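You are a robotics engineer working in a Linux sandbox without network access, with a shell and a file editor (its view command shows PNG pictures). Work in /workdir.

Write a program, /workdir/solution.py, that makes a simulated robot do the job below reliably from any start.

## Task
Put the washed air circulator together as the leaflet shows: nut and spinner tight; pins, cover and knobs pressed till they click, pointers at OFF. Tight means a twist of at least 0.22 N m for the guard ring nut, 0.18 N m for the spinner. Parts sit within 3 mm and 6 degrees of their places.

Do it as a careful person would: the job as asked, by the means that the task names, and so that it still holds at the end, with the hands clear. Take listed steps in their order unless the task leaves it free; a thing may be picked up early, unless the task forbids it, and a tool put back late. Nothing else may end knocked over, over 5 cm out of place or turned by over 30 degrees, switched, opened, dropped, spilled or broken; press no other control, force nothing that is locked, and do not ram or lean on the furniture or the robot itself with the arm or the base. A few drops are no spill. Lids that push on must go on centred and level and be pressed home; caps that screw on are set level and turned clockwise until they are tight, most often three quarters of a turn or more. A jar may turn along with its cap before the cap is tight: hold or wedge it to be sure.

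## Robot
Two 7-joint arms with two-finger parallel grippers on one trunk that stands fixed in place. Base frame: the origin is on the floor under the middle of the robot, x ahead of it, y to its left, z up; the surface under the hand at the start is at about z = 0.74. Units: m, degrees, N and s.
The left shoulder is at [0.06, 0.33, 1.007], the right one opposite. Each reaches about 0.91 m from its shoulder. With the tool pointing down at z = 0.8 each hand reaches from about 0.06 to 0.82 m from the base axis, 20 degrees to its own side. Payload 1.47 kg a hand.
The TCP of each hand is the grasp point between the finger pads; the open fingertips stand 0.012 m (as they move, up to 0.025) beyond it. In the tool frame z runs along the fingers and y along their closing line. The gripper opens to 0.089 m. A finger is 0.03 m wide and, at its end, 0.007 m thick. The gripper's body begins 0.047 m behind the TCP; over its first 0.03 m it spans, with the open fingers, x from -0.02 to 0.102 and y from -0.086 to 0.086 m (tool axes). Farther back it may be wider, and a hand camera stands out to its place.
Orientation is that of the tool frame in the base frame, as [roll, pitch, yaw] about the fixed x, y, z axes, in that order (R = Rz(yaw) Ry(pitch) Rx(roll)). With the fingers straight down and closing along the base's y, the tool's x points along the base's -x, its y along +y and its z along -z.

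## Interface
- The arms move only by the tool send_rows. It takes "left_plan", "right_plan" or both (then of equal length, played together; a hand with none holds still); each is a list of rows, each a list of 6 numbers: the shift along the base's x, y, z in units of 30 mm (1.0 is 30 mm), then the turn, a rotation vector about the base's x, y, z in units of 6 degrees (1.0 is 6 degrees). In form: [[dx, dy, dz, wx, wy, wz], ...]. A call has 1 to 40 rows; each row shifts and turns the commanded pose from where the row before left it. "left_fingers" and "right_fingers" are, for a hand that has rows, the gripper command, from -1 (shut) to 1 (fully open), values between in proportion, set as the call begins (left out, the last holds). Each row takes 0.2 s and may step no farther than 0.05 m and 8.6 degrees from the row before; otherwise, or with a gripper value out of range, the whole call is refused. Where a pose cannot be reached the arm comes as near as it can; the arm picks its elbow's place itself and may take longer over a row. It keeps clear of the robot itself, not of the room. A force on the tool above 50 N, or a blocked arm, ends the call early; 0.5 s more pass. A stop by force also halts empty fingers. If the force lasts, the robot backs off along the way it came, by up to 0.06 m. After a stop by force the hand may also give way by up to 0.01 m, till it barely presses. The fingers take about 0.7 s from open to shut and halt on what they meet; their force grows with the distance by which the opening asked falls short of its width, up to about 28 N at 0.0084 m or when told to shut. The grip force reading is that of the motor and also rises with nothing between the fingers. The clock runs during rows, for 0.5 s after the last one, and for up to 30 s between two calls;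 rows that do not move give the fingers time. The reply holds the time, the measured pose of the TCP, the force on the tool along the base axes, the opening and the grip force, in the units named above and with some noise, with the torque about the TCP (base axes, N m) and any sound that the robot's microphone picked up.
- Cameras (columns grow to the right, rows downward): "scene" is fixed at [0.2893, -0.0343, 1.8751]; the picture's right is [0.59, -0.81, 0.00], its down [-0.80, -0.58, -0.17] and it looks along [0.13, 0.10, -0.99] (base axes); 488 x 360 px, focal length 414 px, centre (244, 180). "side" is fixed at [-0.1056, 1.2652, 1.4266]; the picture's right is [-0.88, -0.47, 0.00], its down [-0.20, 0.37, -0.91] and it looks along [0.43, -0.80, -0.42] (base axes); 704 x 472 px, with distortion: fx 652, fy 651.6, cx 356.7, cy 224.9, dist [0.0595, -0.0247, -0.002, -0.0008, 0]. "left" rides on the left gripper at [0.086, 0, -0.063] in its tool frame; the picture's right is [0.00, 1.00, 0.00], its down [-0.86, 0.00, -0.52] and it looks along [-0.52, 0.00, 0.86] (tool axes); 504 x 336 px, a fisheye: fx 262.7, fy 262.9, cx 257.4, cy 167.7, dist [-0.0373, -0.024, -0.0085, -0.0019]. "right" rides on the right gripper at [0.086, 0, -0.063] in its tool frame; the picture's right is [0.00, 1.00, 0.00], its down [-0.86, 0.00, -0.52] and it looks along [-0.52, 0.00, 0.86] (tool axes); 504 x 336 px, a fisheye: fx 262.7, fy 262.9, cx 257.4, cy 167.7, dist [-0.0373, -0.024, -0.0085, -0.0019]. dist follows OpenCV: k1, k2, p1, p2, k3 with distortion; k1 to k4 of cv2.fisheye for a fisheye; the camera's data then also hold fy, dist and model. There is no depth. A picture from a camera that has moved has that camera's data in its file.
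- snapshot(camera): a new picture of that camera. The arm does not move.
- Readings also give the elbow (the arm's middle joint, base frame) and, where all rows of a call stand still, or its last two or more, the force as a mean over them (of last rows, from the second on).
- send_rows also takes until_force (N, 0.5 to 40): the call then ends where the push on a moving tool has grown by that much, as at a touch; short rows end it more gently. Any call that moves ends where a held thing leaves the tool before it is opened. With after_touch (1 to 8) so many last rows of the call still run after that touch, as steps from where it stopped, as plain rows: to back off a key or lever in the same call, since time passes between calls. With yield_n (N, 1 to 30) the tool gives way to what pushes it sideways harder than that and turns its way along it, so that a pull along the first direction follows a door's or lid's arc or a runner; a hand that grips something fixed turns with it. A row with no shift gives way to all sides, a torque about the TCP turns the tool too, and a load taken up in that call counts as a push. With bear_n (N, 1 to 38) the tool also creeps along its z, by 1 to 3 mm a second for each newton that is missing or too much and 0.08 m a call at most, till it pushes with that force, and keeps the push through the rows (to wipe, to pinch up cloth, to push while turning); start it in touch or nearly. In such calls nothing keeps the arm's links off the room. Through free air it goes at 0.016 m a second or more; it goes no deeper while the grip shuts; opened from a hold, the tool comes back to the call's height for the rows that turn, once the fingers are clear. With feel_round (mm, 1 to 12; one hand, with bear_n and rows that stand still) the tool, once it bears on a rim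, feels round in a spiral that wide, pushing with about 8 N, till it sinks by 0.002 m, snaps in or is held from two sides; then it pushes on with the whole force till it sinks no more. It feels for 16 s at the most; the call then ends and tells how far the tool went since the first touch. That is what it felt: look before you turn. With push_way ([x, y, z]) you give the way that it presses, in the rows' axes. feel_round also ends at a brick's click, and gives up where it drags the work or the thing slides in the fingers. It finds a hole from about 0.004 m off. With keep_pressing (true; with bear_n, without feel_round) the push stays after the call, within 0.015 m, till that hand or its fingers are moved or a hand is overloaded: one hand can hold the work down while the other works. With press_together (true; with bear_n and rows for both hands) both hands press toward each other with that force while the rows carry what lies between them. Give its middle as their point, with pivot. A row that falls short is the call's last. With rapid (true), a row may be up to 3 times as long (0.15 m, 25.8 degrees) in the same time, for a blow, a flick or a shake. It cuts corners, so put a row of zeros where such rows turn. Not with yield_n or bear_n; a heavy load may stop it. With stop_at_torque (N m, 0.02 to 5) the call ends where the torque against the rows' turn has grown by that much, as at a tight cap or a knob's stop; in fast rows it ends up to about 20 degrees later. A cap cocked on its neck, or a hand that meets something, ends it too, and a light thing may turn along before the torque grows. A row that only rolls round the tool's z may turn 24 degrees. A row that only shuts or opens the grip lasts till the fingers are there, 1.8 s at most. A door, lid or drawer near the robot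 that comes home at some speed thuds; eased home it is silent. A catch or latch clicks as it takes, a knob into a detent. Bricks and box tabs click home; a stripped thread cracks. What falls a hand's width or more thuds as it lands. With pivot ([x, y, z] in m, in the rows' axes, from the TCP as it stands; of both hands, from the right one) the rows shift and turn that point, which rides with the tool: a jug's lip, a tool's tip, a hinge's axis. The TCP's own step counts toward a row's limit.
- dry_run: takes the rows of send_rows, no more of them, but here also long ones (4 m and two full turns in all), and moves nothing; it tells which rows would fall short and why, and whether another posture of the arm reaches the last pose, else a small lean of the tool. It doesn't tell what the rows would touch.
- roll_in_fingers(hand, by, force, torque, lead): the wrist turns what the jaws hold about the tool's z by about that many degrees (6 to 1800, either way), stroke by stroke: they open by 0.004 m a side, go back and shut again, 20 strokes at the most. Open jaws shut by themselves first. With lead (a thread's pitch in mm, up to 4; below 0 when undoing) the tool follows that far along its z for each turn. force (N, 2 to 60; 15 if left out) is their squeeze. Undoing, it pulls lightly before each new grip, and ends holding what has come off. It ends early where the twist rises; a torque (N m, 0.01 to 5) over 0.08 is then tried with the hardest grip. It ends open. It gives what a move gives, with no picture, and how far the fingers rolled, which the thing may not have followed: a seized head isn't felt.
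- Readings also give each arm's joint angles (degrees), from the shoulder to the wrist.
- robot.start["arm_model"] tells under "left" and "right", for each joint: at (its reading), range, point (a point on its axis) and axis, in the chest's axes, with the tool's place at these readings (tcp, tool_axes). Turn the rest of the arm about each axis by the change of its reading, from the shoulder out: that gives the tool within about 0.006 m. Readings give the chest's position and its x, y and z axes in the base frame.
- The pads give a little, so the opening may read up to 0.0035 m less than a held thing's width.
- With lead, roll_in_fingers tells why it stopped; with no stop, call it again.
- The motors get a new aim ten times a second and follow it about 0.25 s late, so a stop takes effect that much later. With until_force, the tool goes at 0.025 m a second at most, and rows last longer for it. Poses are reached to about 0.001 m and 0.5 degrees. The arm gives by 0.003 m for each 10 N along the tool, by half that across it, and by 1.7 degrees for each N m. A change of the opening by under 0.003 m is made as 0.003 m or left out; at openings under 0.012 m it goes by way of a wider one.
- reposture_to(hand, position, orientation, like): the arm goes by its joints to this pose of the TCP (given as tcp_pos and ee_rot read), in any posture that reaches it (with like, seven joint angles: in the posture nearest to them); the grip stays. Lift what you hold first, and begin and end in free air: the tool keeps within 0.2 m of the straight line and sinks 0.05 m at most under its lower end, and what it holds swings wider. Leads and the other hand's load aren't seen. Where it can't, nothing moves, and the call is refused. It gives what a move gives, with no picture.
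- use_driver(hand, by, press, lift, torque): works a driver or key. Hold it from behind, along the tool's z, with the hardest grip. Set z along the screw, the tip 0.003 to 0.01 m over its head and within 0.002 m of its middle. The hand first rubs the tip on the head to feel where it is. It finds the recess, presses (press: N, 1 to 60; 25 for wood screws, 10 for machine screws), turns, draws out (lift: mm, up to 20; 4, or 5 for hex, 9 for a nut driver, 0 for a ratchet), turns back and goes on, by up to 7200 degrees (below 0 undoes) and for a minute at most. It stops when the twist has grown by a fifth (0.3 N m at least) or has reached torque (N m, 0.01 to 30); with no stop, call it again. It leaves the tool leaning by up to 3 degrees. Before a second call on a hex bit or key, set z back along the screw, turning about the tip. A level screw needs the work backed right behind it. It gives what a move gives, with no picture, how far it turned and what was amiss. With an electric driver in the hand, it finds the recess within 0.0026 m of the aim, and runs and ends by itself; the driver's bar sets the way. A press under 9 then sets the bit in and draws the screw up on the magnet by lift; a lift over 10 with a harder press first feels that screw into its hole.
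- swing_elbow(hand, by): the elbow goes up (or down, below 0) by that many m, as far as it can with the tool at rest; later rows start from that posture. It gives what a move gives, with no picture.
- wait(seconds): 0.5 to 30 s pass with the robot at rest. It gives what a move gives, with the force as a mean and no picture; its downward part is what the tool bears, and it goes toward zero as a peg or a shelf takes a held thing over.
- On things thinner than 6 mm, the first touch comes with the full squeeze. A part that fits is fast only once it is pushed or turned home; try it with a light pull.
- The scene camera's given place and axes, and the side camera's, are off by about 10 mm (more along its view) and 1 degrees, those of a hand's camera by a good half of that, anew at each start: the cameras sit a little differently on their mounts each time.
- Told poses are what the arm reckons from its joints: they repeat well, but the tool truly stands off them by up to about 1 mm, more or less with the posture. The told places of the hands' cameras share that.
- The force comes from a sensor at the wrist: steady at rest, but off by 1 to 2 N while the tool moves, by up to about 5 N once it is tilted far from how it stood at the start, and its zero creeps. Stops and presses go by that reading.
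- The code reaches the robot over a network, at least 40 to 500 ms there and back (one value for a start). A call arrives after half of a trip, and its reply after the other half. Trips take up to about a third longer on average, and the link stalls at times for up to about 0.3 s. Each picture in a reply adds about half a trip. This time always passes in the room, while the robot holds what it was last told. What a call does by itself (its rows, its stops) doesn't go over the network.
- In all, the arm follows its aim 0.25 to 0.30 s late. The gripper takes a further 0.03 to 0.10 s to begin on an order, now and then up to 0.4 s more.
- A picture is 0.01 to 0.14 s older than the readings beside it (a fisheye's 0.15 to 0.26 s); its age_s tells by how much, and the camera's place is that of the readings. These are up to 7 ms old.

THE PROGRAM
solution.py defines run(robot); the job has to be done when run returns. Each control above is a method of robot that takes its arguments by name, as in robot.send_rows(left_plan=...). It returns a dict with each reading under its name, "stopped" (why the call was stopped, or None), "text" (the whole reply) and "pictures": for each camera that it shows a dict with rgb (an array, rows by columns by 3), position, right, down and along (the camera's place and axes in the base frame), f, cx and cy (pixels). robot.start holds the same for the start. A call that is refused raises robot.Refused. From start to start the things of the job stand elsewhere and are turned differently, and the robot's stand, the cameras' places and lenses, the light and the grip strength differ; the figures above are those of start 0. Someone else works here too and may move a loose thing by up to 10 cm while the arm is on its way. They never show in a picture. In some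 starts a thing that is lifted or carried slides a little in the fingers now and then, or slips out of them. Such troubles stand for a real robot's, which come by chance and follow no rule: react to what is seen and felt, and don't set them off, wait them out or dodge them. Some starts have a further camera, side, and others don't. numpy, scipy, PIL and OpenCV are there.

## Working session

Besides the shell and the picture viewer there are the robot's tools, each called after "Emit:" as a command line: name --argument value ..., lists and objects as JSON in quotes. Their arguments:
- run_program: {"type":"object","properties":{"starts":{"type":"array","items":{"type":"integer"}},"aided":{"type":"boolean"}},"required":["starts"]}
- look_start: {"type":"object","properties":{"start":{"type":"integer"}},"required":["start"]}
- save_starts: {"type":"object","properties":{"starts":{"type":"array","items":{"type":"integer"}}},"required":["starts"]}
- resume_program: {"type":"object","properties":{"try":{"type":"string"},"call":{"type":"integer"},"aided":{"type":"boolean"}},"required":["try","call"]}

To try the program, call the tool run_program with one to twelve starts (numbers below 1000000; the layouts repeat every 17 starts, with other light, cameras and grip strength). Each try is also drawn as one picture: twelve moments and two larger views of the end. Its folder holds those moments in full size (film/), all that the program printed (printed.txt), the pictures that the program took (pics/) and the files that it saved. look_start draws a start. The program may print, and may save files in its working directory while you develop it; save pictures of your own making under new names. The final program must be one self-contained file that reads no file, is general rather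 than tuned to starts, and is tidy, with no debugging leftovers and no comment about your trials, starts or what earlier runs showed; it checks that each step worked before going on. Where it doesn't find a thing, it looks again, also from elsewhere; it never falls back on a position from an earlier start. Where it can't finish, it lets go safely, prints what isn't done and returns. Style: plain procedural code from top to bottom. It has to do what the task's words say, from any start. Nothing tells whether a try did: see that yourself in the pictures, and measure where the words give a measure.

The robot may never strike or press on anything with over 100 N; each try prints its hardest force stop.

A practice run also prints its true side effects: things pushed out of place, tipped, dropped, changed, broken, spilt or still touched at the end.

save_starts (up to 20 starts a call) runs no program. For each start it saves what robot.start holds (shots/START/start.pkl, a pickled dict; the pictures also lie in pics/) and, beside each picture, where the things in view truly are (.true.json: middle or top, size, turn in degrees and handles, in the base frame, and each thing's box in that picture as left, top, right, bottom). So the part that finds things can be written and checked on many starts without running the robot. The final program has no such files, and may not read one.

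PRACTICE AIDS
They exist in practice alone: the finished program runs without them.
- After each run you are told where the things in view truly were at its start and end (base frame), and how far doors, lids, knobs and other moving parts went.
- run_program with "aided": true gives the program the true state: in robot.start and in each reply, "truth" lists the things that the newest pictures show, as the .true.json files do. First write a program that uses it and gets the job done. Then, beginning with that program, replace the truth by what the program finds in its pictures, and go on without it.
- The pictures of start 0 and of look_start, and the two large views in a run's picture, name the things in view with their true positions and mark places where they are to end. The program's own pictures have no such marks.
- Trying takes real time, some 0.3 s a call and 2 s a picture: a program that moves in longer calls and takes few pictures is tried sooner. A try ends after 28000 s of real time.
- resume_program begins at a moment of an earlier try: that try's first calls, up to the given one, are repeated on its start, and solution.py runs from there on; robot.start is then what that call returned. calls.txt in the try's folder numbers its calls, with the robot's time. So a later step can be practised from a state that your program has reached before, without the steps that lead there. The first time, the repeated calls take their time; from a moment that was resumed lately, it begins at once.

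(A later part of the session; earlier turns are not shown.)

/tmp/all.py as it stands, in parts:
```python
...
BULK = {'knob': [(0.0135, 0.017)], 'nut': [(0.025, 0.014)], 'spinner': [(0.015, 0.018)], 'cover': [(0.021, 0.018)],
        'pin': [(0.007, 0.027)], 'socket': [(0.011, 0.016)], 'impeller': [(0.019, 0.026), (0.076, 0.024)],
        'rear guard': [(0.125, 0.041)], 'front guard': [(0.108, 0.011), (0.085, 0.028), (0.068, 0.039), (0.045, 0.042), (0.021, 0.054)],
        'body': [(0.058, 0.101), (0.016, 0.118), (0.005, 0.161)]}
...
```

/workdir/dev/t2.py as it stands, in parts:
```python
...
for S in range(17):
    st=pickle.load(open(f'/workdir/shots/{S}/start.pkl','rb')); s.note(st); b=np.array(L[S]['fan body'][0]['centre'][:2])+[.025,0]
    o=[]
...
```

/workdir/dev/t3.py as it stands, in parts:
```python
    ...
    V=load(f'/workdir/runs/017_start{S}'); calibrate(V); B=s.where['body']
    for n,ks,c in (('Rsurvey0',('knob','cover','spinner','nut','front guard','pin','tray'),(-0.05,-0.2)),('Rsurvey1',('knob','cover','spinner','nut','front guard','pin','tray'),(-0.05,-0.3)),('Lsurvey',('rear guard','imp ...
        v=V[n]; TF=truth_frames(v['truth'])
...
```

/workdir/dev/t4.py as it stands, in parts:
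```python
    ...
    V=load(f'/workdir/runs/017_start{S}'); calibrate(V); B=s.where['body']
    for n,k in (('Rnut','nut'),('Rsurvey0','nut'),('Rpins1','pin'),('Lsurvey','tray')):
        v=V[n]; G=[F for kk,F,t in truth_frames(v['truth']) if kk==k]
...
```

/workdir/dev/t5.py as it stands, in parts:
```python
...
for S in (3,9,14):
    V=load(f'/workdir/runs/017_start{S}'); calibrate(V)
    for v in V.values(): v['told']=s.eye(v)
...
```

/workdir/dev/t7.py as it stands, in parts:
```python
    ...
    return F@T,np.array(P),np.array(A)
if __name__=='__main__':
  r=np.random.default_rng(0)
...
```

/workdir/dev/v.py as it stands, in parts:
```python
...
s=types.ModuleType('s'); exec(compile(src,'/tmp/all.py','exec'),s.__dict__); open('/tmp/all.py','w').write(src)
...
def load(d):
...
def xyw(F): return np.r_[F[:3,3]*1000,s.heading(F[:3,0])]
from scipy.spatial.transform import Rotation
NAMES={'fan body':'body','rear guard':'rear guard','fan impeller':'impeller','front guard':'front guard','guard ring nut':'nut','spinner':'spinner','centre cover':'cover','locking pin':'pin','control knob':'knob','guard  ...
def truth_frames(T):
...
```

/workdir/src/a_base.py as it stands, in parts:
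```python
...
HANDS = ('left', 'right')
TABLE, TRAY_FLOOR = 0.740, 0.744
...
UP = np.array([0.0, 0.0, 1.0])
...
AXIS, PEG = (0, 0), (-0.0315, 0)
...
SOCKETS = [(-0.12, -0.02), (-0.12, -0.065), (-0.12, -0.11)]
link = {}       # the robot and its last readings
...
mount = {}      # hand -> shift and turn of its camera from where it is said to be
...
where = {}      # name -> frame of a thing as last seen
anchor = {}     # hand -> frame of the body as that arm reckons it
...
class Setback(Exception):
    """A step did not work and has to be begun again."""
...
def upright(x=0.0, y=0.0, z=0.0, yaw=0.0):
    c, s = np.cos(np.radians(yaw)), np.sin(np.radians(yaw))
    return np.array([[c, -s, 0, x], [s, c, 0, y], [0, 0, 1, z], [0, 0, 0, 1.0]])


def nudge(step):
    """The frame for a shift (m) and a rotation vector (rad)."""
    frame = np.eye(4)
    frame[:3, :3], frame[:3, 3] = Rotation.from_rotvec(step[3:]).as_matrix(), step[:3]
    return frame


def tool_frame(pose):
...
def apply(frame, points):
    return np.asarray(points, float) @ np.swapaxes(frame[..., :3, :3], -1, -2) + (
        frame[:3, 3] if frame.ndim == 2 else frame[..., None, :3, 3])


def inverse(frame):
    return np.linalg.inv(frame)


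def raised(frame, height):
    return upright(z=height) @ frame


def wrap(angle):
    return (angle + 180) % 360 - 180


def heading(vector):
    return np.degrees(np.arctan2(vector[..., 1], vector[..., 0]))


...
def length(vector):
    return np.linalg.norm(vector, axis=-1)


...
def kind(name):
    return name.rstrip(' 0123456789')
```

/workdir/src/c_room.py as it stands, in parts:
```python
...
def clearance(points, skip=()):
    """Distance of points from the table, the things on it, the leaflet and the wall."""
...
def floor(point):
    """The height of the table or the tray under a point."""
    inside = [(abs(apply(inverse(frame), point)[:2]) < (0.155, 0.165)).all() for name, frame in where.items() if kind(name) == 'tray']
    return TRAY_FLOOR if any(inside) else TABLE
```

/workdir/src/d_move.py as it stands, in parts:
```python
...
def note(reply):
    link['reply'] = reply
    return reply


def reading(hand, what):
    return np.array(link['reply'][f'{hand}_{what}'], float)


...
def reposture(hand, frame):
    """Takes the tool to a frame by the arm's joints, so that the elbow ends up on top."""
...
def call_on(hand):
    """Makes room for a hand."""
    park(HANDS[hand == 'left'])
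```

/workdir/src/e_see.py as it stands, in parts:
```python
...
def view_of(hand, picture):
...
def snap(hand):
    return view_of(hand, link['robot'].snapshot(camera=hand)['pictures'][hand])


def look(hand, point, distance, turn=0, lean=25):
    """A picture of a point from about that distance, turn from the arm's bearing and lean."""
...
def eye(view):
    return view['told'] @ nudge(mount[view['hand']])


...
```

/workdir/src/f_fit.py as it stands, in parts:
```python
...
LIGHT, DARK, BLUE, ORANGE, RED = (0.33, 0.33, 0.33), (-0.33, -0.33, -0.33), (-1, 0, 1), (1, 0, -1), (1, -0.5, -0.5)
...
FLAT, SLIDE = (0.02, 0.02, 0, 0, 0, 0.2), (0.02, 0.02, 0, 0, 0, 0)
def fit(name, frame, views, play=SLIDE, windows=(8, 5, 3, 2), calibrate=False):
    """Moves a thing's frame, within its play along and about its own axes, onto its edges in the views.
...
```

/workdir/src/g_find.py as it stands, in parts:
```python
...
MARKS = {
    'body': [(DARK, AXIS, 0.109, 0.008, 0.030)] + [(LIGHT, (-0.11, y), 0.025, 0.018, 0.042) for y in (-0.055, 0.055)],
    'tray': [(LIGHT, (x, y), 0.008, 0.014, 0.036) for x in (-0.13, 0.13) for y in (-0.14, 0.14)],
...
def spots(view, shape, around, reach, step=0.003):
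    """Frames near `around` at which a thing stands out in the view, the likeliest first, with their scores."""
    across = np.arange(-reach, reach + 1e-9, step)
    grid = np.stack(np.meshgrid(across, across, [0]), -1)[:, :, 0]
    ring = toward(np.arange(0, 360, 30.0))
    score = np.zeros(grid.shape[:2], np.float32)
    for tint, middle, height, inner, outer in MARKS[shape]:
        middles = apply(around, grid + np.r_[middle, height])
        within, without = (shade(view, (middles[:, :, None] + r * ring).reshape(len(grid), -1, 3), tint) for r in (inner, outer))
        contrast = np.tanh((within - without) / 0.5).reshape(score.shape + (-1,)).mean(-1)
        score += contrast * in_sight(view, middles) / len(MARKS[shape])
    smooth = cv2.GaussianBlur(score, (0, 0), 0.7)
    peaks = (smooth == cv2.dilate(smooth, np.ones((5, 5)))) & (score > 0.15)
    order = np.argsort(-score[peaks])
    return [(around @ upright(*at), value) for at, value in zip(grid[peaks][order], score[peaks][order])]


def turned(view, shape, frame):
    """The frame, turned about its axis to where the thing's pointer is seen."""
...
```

```bash
cd /workdir; sed -n 28,200p runs/014_start0/solution.py | cut -c1-220; sed -n 38,80p runs/013_start0/solution.py | cut -c1-220; tail -30 runs/014_start0/printed.txt | cut -c1-200
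```

```text
def by(h,d,**kw): return go(h,AIM[h][0]+d,**kw)
def spin(h,a,**kw): return go(h,AIM[h][0],Rz(a)@AIM[h][1],**kw)
def cmd(w): return float(np.clip(w/0.0888*2-1,-1,1))
def grip(h,w,n=1): return upd(S['robot'].send_rows(**{h+'_plan':[[0.]*6]*n,h+'_fingers':cmd(w)}))
def bear(h,f,n=5,**kw):
    r=upd(S['robot'].send_rows(**{h+'_plan':[[0.]*6]*n},bear_n=f,**kw)); AIM[h]=pose(h); return r
def snap(h,name):
    r=S['robot'].snapshot(camera=h); p=r['pictures'][h]; p['read']={k:v for k,v in S['r'].items() if k!='pictures'}; p['truth']=r.get('truth'); OUT[name]=p
    pickle.dump(OUT,open('snaps.pkl','wb'))
STD={'stopped','text','time_s','chest position','chest axes','truth','pictures','arm_model','stops so far','heard'}
def st(tag,h,things=()):
    r=S['r']
    ex=[(k,v) for k,v in r.items() if k not in STD and not k.startswith(('stopped in','left_','right_','left joints','right joints'))]
    print(f"[{tag}] t={r['time_s']} p={r[h+'_tcp_pos']} r={r[h+'_ee_rot']} F={r.get(h+'_mean force',r[h+'_wrist_force'])} T={r[h+'_torque']} o={r[h+'_opening']}",(r['stopped'] or '')[:70],ex or '',
       *[f"| {t['name']} {t['centre']} {t['yaw']} {t['tilt']}" for t in r.get('truth',[]) if t['name'] in things])
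def truth(name,h=None):
    r=S['robot'].snapshot(camera=h or 'scene')
    return [t for t in r['truth'] if t['name']==name]
def run(robot):
    init(robot); h='right'; K=('spinner','fan impeller')
    st('start',h,K)
    def roll(a,step=20,**kw):
        n=int(np.ceil(abs(a)/step))
        r=upd(robot.send_rows(right_plan=[[0,0,0,0,0,a/n/6]]*n,**kw)); return r
    z=pose(h)[0][2]
    for s in range(9):
        AIM[h]=pose(h)
        yaw=-300 if s==0 else yaw
        roll(-yaw,24); AIM[h]=pose(h); go(h,[0.47,0.139,z],ori(0)); grip(h,0); st('grip',h,K)
        yaw=0
        for k in range(4):
            n=6
            r=upd(robot.send_rows(right_plan=[[0,0,-0.0012*12.5/360/0.03,0,0,-12.5/6]]*n,stop_at_torque=0.12)); st('turn',h,K)
            yaw-=75
            if r['stopped']: break
        z=pose(h)[0][2]
        if r['stopped']:
            for k in range(8):
                r=upd(robot.send_rows(right_plan=[[0,0,0,0,0,-1/6]]+[[0.]*6]*2)); st('more',h,K)
                if abs(r['right_torque'][2])>0.45: break
            grip(h,0.04); st('open',h,K); snap(h,'open'); break
        grip(h,0.04)
    AIM[h]=pose(h); by(h,[0,0,0.05]); snap(h,'up'); st('up',h,K)
def st(tag,h,things=()):
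    r=S['r']
    ex=[(k,v) for k,v in r.items() if k not in STD and not k.startswith(('stopped in','left_','right_','left joints','right joints'))]
    print(f"[{tag}] t={r['time_s']} p={r[h+'_tcp_pos']} r={r[h+'_ee_rot']} F={r.get(h+'_mean force',r[h+'_wrist_force'])} T={r[h+'_torque']} o={r[h+'_opening']}",(r['stopped'] or '')[:70],ex or '',
       *[f"| {t['name']} {t['centre']} {t['yaw']} {t['tilt']}" for t in r.get('truth',[]) if t['name'] in things])
def truth(name,h=None):
    r=S['robot'].snapshot(camera=h or 'scene')
    return [t for t in r['truth'] if t['name']==name]
def run(robot):
    init(robot); h='right'; K=('fan impeller',)
    grip(h,0.062); AIM[h]=pose(h); by(h,[0,0,0.1]); go(h,[0.45,-0.2,1.0],ori(-90))
    h='left'; R=ori(90)
    go(h,[0.366,0.341,0.9],R); grip(h,0.05); go(h,[0.366,0.341,0.81]); 
    c=truth(K[0],h)[0]['centre']; go(h,[c[0]-0.003,c[1],0.77-0.009+0.024],step=0.003,until_force=3); st('at',h,K)
    grip(h,0); st('grip',h,K); snap(h,'grip'); z=pose(h)[0][2]-0.744
    by(h,[0,0,0.19]); go(h,[0.47,0.139,0.91+z],still=2); st('over',h,K); snap(h,'over')
    go(h,[0.47,0.139,0.86+z],step=0.002,until_force=3); st('touch',h,K); snap(h,'touch')
    for i in range(2): bear(h,6,10,yield_n=1); st('bear',h,K)
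    spin(h,-30,turn=4,stop_at_torque=0.1); st('turn',h,K)
    grip(h,0.05); st('open',h,K); by(h,[0,0,0.05]); snap(h,'up'); st('up',h,K)
    go(h,[0.42,0.42,1.0],ori(90))
    h='right'; K=('spinner','fan impeller')
    go(h,[0.463,-0.045,0.9],ori(-20)); grip(h,0.042); go(h,[0.463,-0.045,0.80])
    c=truth(K[0],h)[0]['centre']; go(h,[c[0],c[1],0.773],step=0.005,until_force=4); st('at',h,K)
    grip(h,0); st('grip',h,K); snap(h,'grip2'); z=pose(h)[0][2]-0.744
    by(h,[0,0,0.18]); go(h,[0.47,0.139,0.95],ori(0)); go(h,[0.47,0.139,0.908+z],step=0.01,still=2); st('over',h,K); snap(h,'over2')
    go(h,[0.47,0.139,0.885+z],step=0.002,until_force=3); st('touch',h,K); snap(h,'touch2')
    for i in range(5):
        r=upd(robot.send_rows(right_plan=[[0,0,0,0,0,-1.]]*10,bear_n=4,stop_at_torque=0.15)); AIM[h]=pose(h); st('turn',h,K)
    grip(h,0.04); st('open',h,K); snap(h,'open')
[turn] t=395.1 p=[0.4702, 0.1387, 0.9216] r=[180.0, 0.0, 29.6] F=[0.2, -0.1, 0.4] T=[0.02, 0.03, 0.02] o=0.0289   | fan impeller [0.473, 0.137, 0.877] -120.0 0 | spinner [0.47, 0.139, 0.903] -45.0 0
[turn] t=398.0 p=[0.4702, 0.1389, 0.9215] r=[179.9, 0.0, -45.1] F=[0.2, 0.6, -1.3] T=[0.03, -0.07, -0.02] o=0.0289   | fan impeller [0.473, 0.137, 0.877] -120.0 0 | spinner [0.47, 0.139, 0.903] -120.0
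[turn] t=400.2 p=[0.4703, 0.1388, 0.9212] r=[179.9, 0.0, -120.4] F=[-0.2, -0.5, -3.2] T=[0.04, -0.03, 0.04] o=0.0289   | fan impeller [0.473, 0.137, 0.877] -120.0 0 | spinner [0.47, 0.139, 0.902] 165.
[grip] t=408.6 p=[0.4708, 0.1389, 0.9212] r=[-179.6, -0.1, 179.7] F=[-0.4, -1.3, 0.88] T=[-0.03, 0.0, 0.01] o=0.0289   | fan impeller [0.473, 0.138, 0.877] -120.0 0 | spinner [0.47, 0.139, 0.902] 165.
[turn] t=410.7 p=[0.4707, 0.1385, 0.9209] r=[-179.7, 0.0, 104.5] F=[0.7, -2.7, 0.3] T=[-0.04, 0.0, 0.04] o=0.0289   | fan impeller [0.473, 0.138, 0.877] -120.0 0 | spinner [0.47, 0.139, 0.902] 89.0 0
[turn] t=413.6 p=[0.4704, 0.1386, 0.9207] r=[-179.6, 0.2, 30.2] F=[-1.3, -2.2, -0.6] T=[0.02, 0.0, 0.0] o=0.0289   | fan impeller [0.473, 0.138, 0.877] -120.0 0 | spinner [0.47, 0.139, 0.902] 15.0 0
[turn] t=415.7 p=[0.4701, 0.1387, 0.9204] r=[-179.6, 0.1, -45.2] F=[-0.4, -1.7, -2.5] T=[0.16, -0.06, 0.01] o=0.0289   | fan impeller [0.473, 0.137, 0.877] -120.0 0 | spinner [0.471, 0.138, 0.902] -61
[turn] t=417.8 p=[0.4704, 0.1389, 0.9202] r=[-179.8, 0.0, -120.3] F=[1.1, -1.6, -5.2] T=[0.05, -0.07, 0.03] o=0.0289   | fan impeller [0.473, 0.137, 0.877] -120.0 0 | spinner [0.471, 0.138, 0.901] -13
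[grip] t=426.6 p=[0.4691, 0.139, 0.9205] r=[179.9, -0.2, 179.9] F=[-0.44, -1.09, 0.91] T=[-0.03, -0.03, 0.04] o=0.0289   | fan impeller [0.473, 0.138, 0.877] -120.0 0 | spinner [0.471, 0.139, 0.901] -
[turn] t=428.7 p=[0.47, 0.1401, 0.9202] r=[179.9, -0.2, 104.7] F=[3.1, 2.8, 0.8] T=[-0.01, 0.03, 0.05] o=0.0289   | fan impeller [0.473, 0.138, 0.877] -120.0 0 | spinner [0.471, 0.139, 0.901] 149.0 0
[turn] t=430.8 p=[0.472, 0.1386, 0.92] r=[-179.9, -0.3, 29.4] F=[5.7, 1.7, 0.4] T=[0.02, 0.06, 0.03] o=0.0289   | fan impeller [0.474, 0.137, 0.877] -120.0 0 | spinner [0.471, 0.138, 0.901] 74.0 0
[turn] t=433.0 p=[0.4715, 0.1372, 0.9198] r=[-179.9, -0.3, -45.7] F=[1.6, -3.1, 0.3] T=[0.21, -0.25, 0.04] o=0.0289   | fan impeller [0.474, 0.137, 0.877] -120.0 0 | spinner [0.471, 0.138, 0.901] -1.0
[turn] t=435.1 p=[0.4699, 0.1368, 0.9194] r=[-179.8, -0.3, -120.7] F=[-0.7, -3.1, 0.5] T=[-0.21, -0.22, 0.05] o=0.0289   | fan impeller [0.473, 0.137, 0.877] -120.0 0 | spinner [0.471, 0.138, 0.9] -76
[grip] t=442.5 p=[0.4704, 0.1379, 0.9206] r=[-179.9, 0.0, -180.0] F=[-0.71, -2.64, 1.36] T=[-0.04, 0.01, 0.01] o=0.0289   | fan impeller [0.474, 0.137, 0.877] -120.0 0 | spinner [0.471, 0.138, 0.9] -7
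[turn] t=444.6 p=[0.4704, 0.1379, 0.9203] r=[179.8, 0.1, 104.7] F=[-0.1, -2.9, 1.2] T=[0.0, -0.19, 0.03] o=0.0289   | fan impeller [0.474, 0.137, 0.877] -120.0 0 | spinner [0.471, 0.138, 0.9] -151.0 0
[turn] t=447.1 p=[0.4707, 0.1381, 0.92] r=[179.7, 0.1, 30.0] F=[1.8, -3.4, 0.6] T=[0.02, 0.0, 0.05] o=0.0289   | fan impeller [0.474, 0.137, 0.877] -120.0 0 | spinner [0.471, 0.138, 0.9] 135.0 0
[turn] t=449.1 p=[0.4707, 0.138, 0.9197] r=[179.8, -0.3, -45.5] F=[0.3, -3.7, 0.6] T=[0.1, -0.1, 0.04] o=0.0289   | fan impeller [0.474, 0.137, 0.877] -120.0 0 | spinner [0.471, 0.138, 0.899] 59.0 0
[turn] t=451.2 p=[0.4707, 0.1381, 0.9195] r=[-179.8, -0.4, -120.1] F=[2.1, -3.3, 0.7] T=[0.08, 0.04, 0.02] o=0.0289   | fan impeller [0.474, 0.137, 0.877] -120.0 0 | spinner [0.471, 0.138, 0.899] -16.
[grip] t=458.6 p=[0.4693, 0.1382, 0.9191] r=[-179.6, -0.1, 179.8] F=[-1.27, -2.21, 1.21] T=[-0.07, -0.04, 0.01] o=0.0289   | fan impeller [0.474, 0.137, 0.877] -120.0 0 | spinner [0.471, 0.138, 0.899]
[turn] t=460.8 p=[0.47, 0.1393, 0.9189] r=[-179.8, 0.1, 119.1] F=[-1.0, -0.1, 0.7] T=[-0.03, -0.06, -0.17] o=0.0289 stopped in row 6 (right hand): the torque grew by the amount asked; th  | fan impell
[more] t=462.3 p=[0.47, 0.1393, 0.9189] r=[-179.8, 0.1, 118.4] F=[-0.02, -0.03, 0.76] T=[-0.24, 0.3, 0.19] o=0.0289   | fan impeller [0.474, 0.137, 0.877] -120.0 0 | spinner [0.471, 0.138, 0.899] -76.
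[more] t=463.8 p=[0.47, 0.1393, 0.9189] r=[-179.8, 0.1, 117.7] F=[-0.1, -0.07, 0.72] T=[-0.1, 0.15, 0.19] o=0.0289   | fan impeller [0.474, 0.137, 0.877] -120.0 0 | spinner [0.471, 0.138, 0.899] -77.0
[more] t=465.4 p=[0.47, 0.1393, 0.9189] r=[-179.8, 0.1, 116.5] F=[0.13, -0.16, 0.77] T=[-0.23, 0.26, 0.27] o=0.0289   | fan impeller [0.474, 0.137, 0.877] -120.0 0 | spinner [0.471, 0.138, 0.899] -78.
[more] t=466.9 p=[0.47, 0.1393, 0.9188] r=[-179.8, 0.1, 115.7] F=[0.19, -0.16, 0.75] T=[-0.21, 0.23, 0.29] o=0.0289   | fan impeller [0.474, 0.137, 0.877] -120.0 0 | spinner [0.471, 0.138, 0.899] -79.
[more] t=468.5 p=[0.4701, 0.1393, 0.9188] r=[-179.8, 0.0, 114.6] F=[0.32, -0.21, 0.59] T=[-0.17, 0.28, 0.32] o=0.0289   | fan impeller [0.474, 0.137, 0.877] -120.0 0 | spinner [0.471, 0.138, 0.899] -8
[more] t=470.0 p=[0.4701, 0.1393, 0.9188] r=[-179.8, 0.0, 113.8] F=[0.02, -0.35, 0.81] T=[-0.16, 0.24, 0.36] o=0.0289   | fan impeller [0.474, 0.137, 0.877] -120.0 0 | spinner [0.471, 0.138, 0.899] -8
[more] t=471.5 p=[0.4701, 0.1393, 0.9188] r=[-179.8, 0.0, 112.8] F=[0.25, -0.46, 0.72] T=[0.2, -0.3, 0.3] o=0.0289   | fan impeller [0.474, 0.137, 0.877] -120.0 0 | spinner [0.471, 0.138, 0.899] -82.0
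[more] t=473.0 p=[0.4701, 0.1394, 0.9188] r=[-179.8, 0.0, 111.7] F=[0.05, -0.18, 0.82] T=[0.08, -0.29, 0.42] o=0.0289   | fan impeller [0.474, 0.137, 0.877] -121.0 0 | spinner [0.471, 0.138, 0.899] -8
[open] t=474.3 p=[0.4702, 0.1394, 0.9189] r=[-179.8, 0.0, 111.2] F=[-0.1, -0.08, 0.5] T=[-0.01, 0.0, 0.03] o=0.0404   | fan impeller [0.474, 0.137, 0.877] -121.0 0 | spinner [0.471, 0.138, 0.899] -83.
[up] t=476.1 p=[0.4699, 0.1396, 0.9684] r=[-179.8, 0.0, 111.2] F=[0.0, 0.1, -0.4] T=[-0.01, 0.01, 0.02] o=0.0404   | fan impeller [0.474, 0.137, 0.877] -121.0 0 | spinner [0.471, 0.138, 0.899] -83.0 0
```

```bash
cd /workdir; python - <<'E'
p='src/g_find.py'; t=open(p).read()
t=t.replace("""    'body': [(DARK, AXIS, 0.109, 0.008, 0.030)] + [(LIGHT, (-0.11, y), 0.025, 0.018, 0.042) for y in (-0.055, 0.055)],""",
"""    'body': [(DARK, AXIS, 0.109, 0.008, 0.030)] * 2 + [(LIGHT, (x, y), 0.025, 0.018, 0.042) for x in (-0.11, 0.06) for y in (-0.055, 0.055)],""")
open(p,'w').write(t)
E
cat > src/h_survey.py <<'E'
# ---------------------------------------------------------------- looking the table over

PARTS = ['rear guard', 'front guard', 'impeller', 'cover', 'spinner', 'knob 1', 'knob 2', 'nut', 'pin 1', 'pin 2', 'pin 3']
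SIDE = {'left': 1, 'right': -1}


def on_body(x=0.0, y=0.0, z=0.0):
    return where['body'] @ upright(x, y, z)


def best_spot(shape, views, around, reach):
    """The frame at which a large thing fits best in any of the views, and the share of its edges that agree."""
    fits = [fit(shape, frame, [view], FLAT, (10, 6, 4, 2)) + (score,)
            for view in views for frame, score in spots(view, shape, around, reach, 0.005)[:5]]
    return max(fits, key=lambda found: found[1] + found[2], default=(None, 0))[:2]


def find_body():
    """Finds the body from where the hands stand, or else from a few other places."""
    around = upright(0.6, 0.05, TABLE)
    views = [view_of(hand, link['robot'].start['pictures'][hand]) for hand in HANDS]
    for x, y in ((0.5, 0.15), (0.6, 0.3), (0.4, 0.0), (None, None)):
        frame, share = best_spot('body', views, around, 0.32)
        if share > 0.45:
            where['body'] = frame
            return
        if x:
            reposture('left', tool_frame([x, y, 1.08, 0, 20]))
            views = [snap('left')]
    raise Setback('the body is not to be seen')


def calibrate(hand):
    """Looks at the body from all round, to learn where it stands and how the hand's camera is mounted."""
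    call_on(hand)
    point = on_body(-0.03, 0, 0.06)[:3, 3]
    way = np.sign(reading(hand, 'joint angles')[6]) * SIDE[hand] or 1
    views = [look(hand, point, 0.23, way * turn, lean) for turn, lean in ((125, -5), (65, 25), (0, 45), (0, 10), (-65, 25), (-125, -5))]
    frame = best_spot('body', views[3:4], where['body'], 0.05)[0]
    frame, share = fit('body', where['body'] if frame is None else frame, views, FLAT, (20, 14, 9, 6, 4, 3, 2, 2), calibrate=True)
    if share < 0.5:
        mount[hand] = np.zeros(6)
        raise Setback(f'the {hand} camera does not agree with the shape of the body')
    where['body'] = anchor[hand] = frame


def lying(frame):
    """The frame of a pin whose head lies at the origin of an upright frame, with its stem along -x."""
    return frame @ nudge([0, 0, 0.007, 0, np.pi / 2, 0]) @ upright(z=-0.02)


def stands(frame):
    return frame[2, 2] > 0.8


def middle_of(name, frame):
    return apply(frame, BULK[kind(name)][0][1] * 0.75 * UP)


def hidden(view, point):
    """Whether a known thing, the leaflet or the wall lies between the camera and the point."""
    way = eye(view)[:3, 3] - point
    skip = [name for name in where if kind(name) in ('tray', 'socket')]
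    return clearance(point + np.arange(0, 0.3, 0.006)[:, None] * way / length(way), skip).min() < 0.001


def refit(name, frame, views, windows=(6, 4, 3, 2)):
    """Fits a thing that rests on the table or a tray."""
    if stands(frame):
        frame, share = fit(name, frame, views, FLAT if kind(name) in ('rear guard', 'front guard') else SLIDE, windows)
        return turned(views[-1], 'knob', frame) if kind(name) == 'knob' else frame, share
    free = len(views) > 1
    return fit(name, frame, views, (0.003 * free, 0.01, 0.01, 0.3, 0.1 * free, 0), windows)


def sightings(shape, views, around):
    """Where loose things of a shape show in the views, the surest first."""
    found = []
    for view in views:
        spotted = [frame for frame, score in spots(view, shape, around, 0.24) if score > 0.45 and apply(inverse(where['body']), frame[:3, 3])[0] > -0.22]
        for frame in [frame for frame in spotted[:40] if not hidden(view, middle_of(shape, frame))][:6]:
            top = middle_of(shape, frame)
            ray = top - eye(view)[:3, 3]
            frame = turned(view, shape, upright(*(ray * (floor(top) - frame[2, 3]) / ray[2])) @ frame)
            found.append(refit(shape, lying(frame) if shape == 'pin' else frame, [view]) + (view,))
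        if shape == 'pin':
            found += [refit(shape, raised(frame, 0.003), [view], (2, 2)) + (view,) for name, frame in where.items() if kind(name) == 'socket']
    return sorted((sighting for sighting in found if sighting[1] > 0.45), key=lambda sighting: -sighting[1])


def survey(hand, variant=0):
    """Looks over the hand's half of the table and notes where the loose parts lie."""
    call_on(hand)
    side, turn = SIDE[hand], (0, 35, -35)[variant % 3]
    points = [on_body(-0.07, side * y, 0.01)[:3, 3] for y in ((0.30,) if hand == 'left' and not variant else (0.17, 0.36))]
    views = [look(hand, point, 0.30, turn, 25) for point in points]
    around, tray = on_body(-0.02, side * 0.25), f'tray {HANDS.index(hand)}'
    frame, share = best_spot('tray', views, around, 0.12)
    if share > 0.4:
        where[tray] = fit('tray', frame, views, FLAT, (3, 2))[0]
        for number, at in enumerate(SOCKETS if hand == 'right' else []):
            where[f'socket {number}'] = where[tray] @ upright(*at, 0.004)
    for name in set(PARTS) - fixed:
        if name in where and side * apply(inverse(where['body']), where[name][:3, 3])[1] > 0:
            del where[name]
    for shape in dict.fromkeys(map(kind, PARTS)):
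        names = [name for name in PARTS if kind(name) == shape and name not in where]
        for frame, _, view in sightings(shape, views, raised(around, 0.004)) if names else []:
            if names and not hidden(view, middle_of(shape, frame)):
                where[names.pop(0)] = frame


E
cat > dev/t8.py <<'E'
from v import *
def report(T):
    TF=truth_frames(T)
    for n,F in s.where.items():
        k=s.kind(n); G=[g for kk,g,_ in TF if kk==k]
        if k in('body','socket'): continue
        if not G: print('   ',n,'no truth',xyw(F)); continue
        g=min(G,key=lambda g:s.length((g-F)[:3,3])); ax=2 if not s.stands(F) else 0
        print('   ',n.ljust(12),(F-g)[:3,3]*1000,'yaw %.0f'%s.wrap(s.heading(F[:3,ax])-s.heading(g[:3,ax])) if k in s.POINTERS or k=='tray' else '')
if __name__=='__main__':
  for S in (3,9,14):
    V=load(f'/workdir/runs/017_start{S}'); calibrate(V); s.call_on=lambda h:None
    for h,ns in (('left',['Lsurvey']),('right',['Rsurvey0','Rsurvey1'])):
        it=iter(ns); s.look=lambda *a:V[next(it)]; t=time.time(); s.survey(h); print(S,h,'%.1f s'%(time.time()-t))
    report(V['Lsurvey']['truth']+V['Rsurvey0']['truth']+V['Rsurvey1']['truth'])
  for S in range(17):
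    from lay import L
    st=pickle.load(open(f'/workdir/shots/{S}/start.pkl','rb')); s.note(st); s.link['robot']=types.SimpleNamespace(start=st); b=np.array(L[S]['fan body'][0]['centre'][:2])+[.025,0]
    for h in s.HANDS: s.mount[h]=np.zeros(6)
    s.find_body(); print(S,(xyw(s.where['body'])-np.r_[b*1000,740,0])[[0,1,3]],end=' ')
E
cd dev; python t8.py
```

```text
3 left 4.5 s
3 right 5.1 s
    tray 0       [ 2.13 -1.19  0.  ] yaw 0
    rear guard   [1.13 0.2  0.  ] yaw 0
    impeller     [-1.83 -0.24  0.  ] 
    spinner      [ 15.19 540.05   0.  ] 
    knob 1       [ 89.03 500.66   0.  ] yaw 28
    tray 1       [-0.21 -0.5   0.  ] yaw 0
    front guard  [-1.06 -0.36  0.  ] yaw 0
    cover        [ 0.27 -0.78  0.  ] 
    knob 2       [-2.   -0.46  0.  ] yaw -3
    nut          [-2.59 -1.08  0.  ] 
    pin 1        [-0.31 -2.21 -0.24] yaw 1
    pin 2        [-0.93 -0.97 -0.24] yaw 1
    pin 3        [-1.04 -0.41  0.  ] yaw 0
9 left 4.2 s
9 right 5.5 s
    tray 0       [ 0.55 -0.91  0.  ] yaw 0
    rear guard   [ 0.44 -0.39  0.  ] yaw -0
    impeller     [-3.09 -0.65  0.  ] 
    spinner      [  2.62 514.75   0.  ] 
    tray 1       [-0.47  0.57  0.  ] yaw -0
    front guard  [-0.64  0.57  0.  ] yaw -0
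    cover        [-0.98  0.33  0.  ] 
    knob 1       [-0.35  0.76  0.  ] yaw -6
    knob 2       [-1.22  0.34  0.  ] yaw 2
    nut          [-0.54  0.17  0.  ] 
    pin 1        [-0.7   1.03 -0.24] yaw 2
    pin 2        [-0.92  1.09  0.  ] yaw -0
    pin 3        [ -2.72 -17.92  -0.24] yaw -89
14 left 4.5 s
14 right 4.9 s
    tray 0       [-0.12  0.05  0.  ] yaw 0
    rear guard   [-0.36  0.4   0.  ] yaw 0
    impeller     [-3.48  0.07  0.  ] 
    spinner      [-15.06 527.89   0.  ] 
    pin 1        [ 72.94 639.71  -0.24] yaw 63
    tray 1       [-0.14  0.8   0.  ] yaw -0
    front guard  [-0.46  0.84  0.  ] yaw -0
    cover        [-0.26  1.42  0.  ] 
    knob 1       [0.15 1.35 0.  ] yaw -4
    knob 2       [-0.76  0.61  0.  ] yaw -5
    nut          [-0.35  0.63  0.  ] 
    pin 2        [-0.26  0.91 -0.24] yaw -1
    pin 3        [ 0.52  1.54 -0.24] yaw -3
0 [6.47 6.52 0.63] 1 [-2.42 -5.58 -0.1 ] 2 [-2.24 -5.34 -0.84] 3 [-6.7  -7.46 -0.28] 4 [ 1.3  -7.01 -0.65] 5 [-3.19 -4.99 -0.43] 6 [ 0.45  6.64 -0.79] 7 [ 3.43 -3.13 -0.45] 8 [-2.87 -2.8   0.1 ] 9 [10.49 22.53  1.48] 10 [ 4.79 -5.72 -1.1 ] 11 [ -7.63 -13.36  -0.17] 12 [1.28 3.34 0.24] 13 [-19.09  -7.01   0.39] Traceback (most recent call last):
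  File "/workdir/dev/t8.py", line 20, in <module>
    s.find_body(); print(S,(xyw(s.where['body'])-np.r_[b*1000,740,0])[[0,1,3]],end=' ')
    ~~~~~~~~~~~^^
  File "/tmp/all.py", line 621, in find_body
    reposture('left', tool_frame([x, y, 1.08, 0, 20]))
    ~~~~~~~~~^^^^^^^^^^^^^^^^^^^^^^^^^^^^^^^^^^^^^^^^^
  File "/tmp/all.py", line 303, in reposture
    reply = note(link['robot'].reposture_to(hand=hand, position=frame[:3, 3].tolist(), orientation=angles.tolist(),
                 ^^^^^^^^^^^^^^^^^^^^^^^^^^
AttributeError: 'types.SimpleNamespace' object has no attribute 'reposture_to'
```

```bash
cd /workdir; python - <<'E'
p='src/g_find.py'; t=open(p).read()
t=t.replace("""        contrast = np.tanh(""","""        if not sum(tint):
            without = np.maximum(without, 0)
        contrast = np.tanh(""")
open(p,'w').write(t)
p='src/h_survey.py'; t=open(p).read()
t=t.replace("""    fits = [fit(shape, frame, [view], FLAT, (10, 6, 4, 2)) + (score,)""","""    fits = [fit(shape, frame, [view], FLAT, (14, 9, 6, 4, 3, 2)) + (score,)""")
open(p,'w').write(t)
E
cd dev; cat >> t8.py <<'E'
E
sed -i "s/    s.find_body(); print(S,/    print([round(s.best_spot('body',[s.view_of(h,st['pictures'][h])],s.upright(0.6,0.05,0.74),0.32)[1],2) for h in s.HANDS],end=''); s.find_body(); print(S,/; s/,end=' ')$/)/" t8.py; python t8.py | grep -v "tray\|guard\|cover\|imp"
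```

```text
3 left 4.1 s
3 right 5.8 s
    knob 1       [ 88.91 502.11   0.  ] yaw -71
    spinner      [-0.19 -0.69  0.  ] 
    knob 2       [-2.   -0.46  0.  ] yaw -3
    nut          [-2.59 -1.08  0.  ] 
    pin 1        [-0.31 -2.21 -0.24] yaw 1
    pin 2        [-0.93 -0.97 -0.24] yaw 1
    pin 3        [-1.  -0.4  0. ] yaw 0
9 left 3.9 s
9 right 5.6 s
    spinner      [-0.5   0.77  0.  ] 
    knob 1       [-0.35  0.76  0.  ] yaw -6
    knob 2       [-1.22  0.34  0.  ] yaw 2
    nut          [-0.54  0.17  0.  ] 
    pin 1        [-0.7   1.03 -0.24] yaw 2
    pin 2        [-0.92  1.09  0.  ] yaw -0
    pin 3        [ -2.72 -17.92  -0.24] yaw -89
14 left 4.0 s
14 right 5.8 s
    spinner      [-0.12  1.02  0.  ] 
    knob 1       [0.15 1.35 0.  ] yaw -4
    knob 2       [-0.76  0.61  0.  ] yaw -5
    nut          [-0.35  0.63  0.  ] 
    pin 1        [-0.26  0.91 -0.24] yaw -1
    pin 2        [ 0.52  1.54 -0.24] yaw -3
    pin 3        [-0.82  1.35 -0.24] yaw -0
[np.float64(0.37), np.float64(0.85)]0 [6.5  6.51 0.61]
[np.float64(0.75), np.float64(0.53)]1 [-2.42 -5.58 -0.12]
[np.float64(0.84), np.float64(0.8)]2 [-2.23 -5.35 -0.86]
[np.float64(0.6), np.float64(0.67)]3 [-6.73 -7.58 -0.36]
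[np.float64(0.91), np.float64(0.8)]4 [ 1.34 -7.   -0.64]
[np.float64(0.85), np.float64(0.76)]5 [-3.19 -4.99 -0.44]
[np.float64(0.79), np.float64(0.79)]6 [ 0.39  6.63 -0.8 ]
[np.float64(0.94), np.float64(0.91)]7 [ 3.41 -3.14 -0.46]
[np.float64(0.84), np.float64(0.73)]8 [-2.87 -2.79  0.1 ]
[np.float64(0.74), np.float64(0.73)]9 [10.45 22.48  1.48]
[np.float64(0.77), np.float64(0.54)]10 [ 4.78 -5.73 -1.1 ]
[np.float64(0.68), np.float64(0.84)]11 [ -7.59 -13.33  -0.15]
[np.float64(0.93), np.float64(0.74)]12 [1.27 3.34 0.24]
[np.float64(0.84), np.float64(0.84)]13 [-19.08  -7.11   0.36]
[np.float64(0.47), np.float64(0.34)]14 [-5.45 -0.64  1.17]
[np.float64(0.78), np.float64(0.87)]15 [ 8.36 -6.17  0.37]
[np.float64(0.9), np.float64(0.81)]16 [-1.12 -6.22 -1.45]
```

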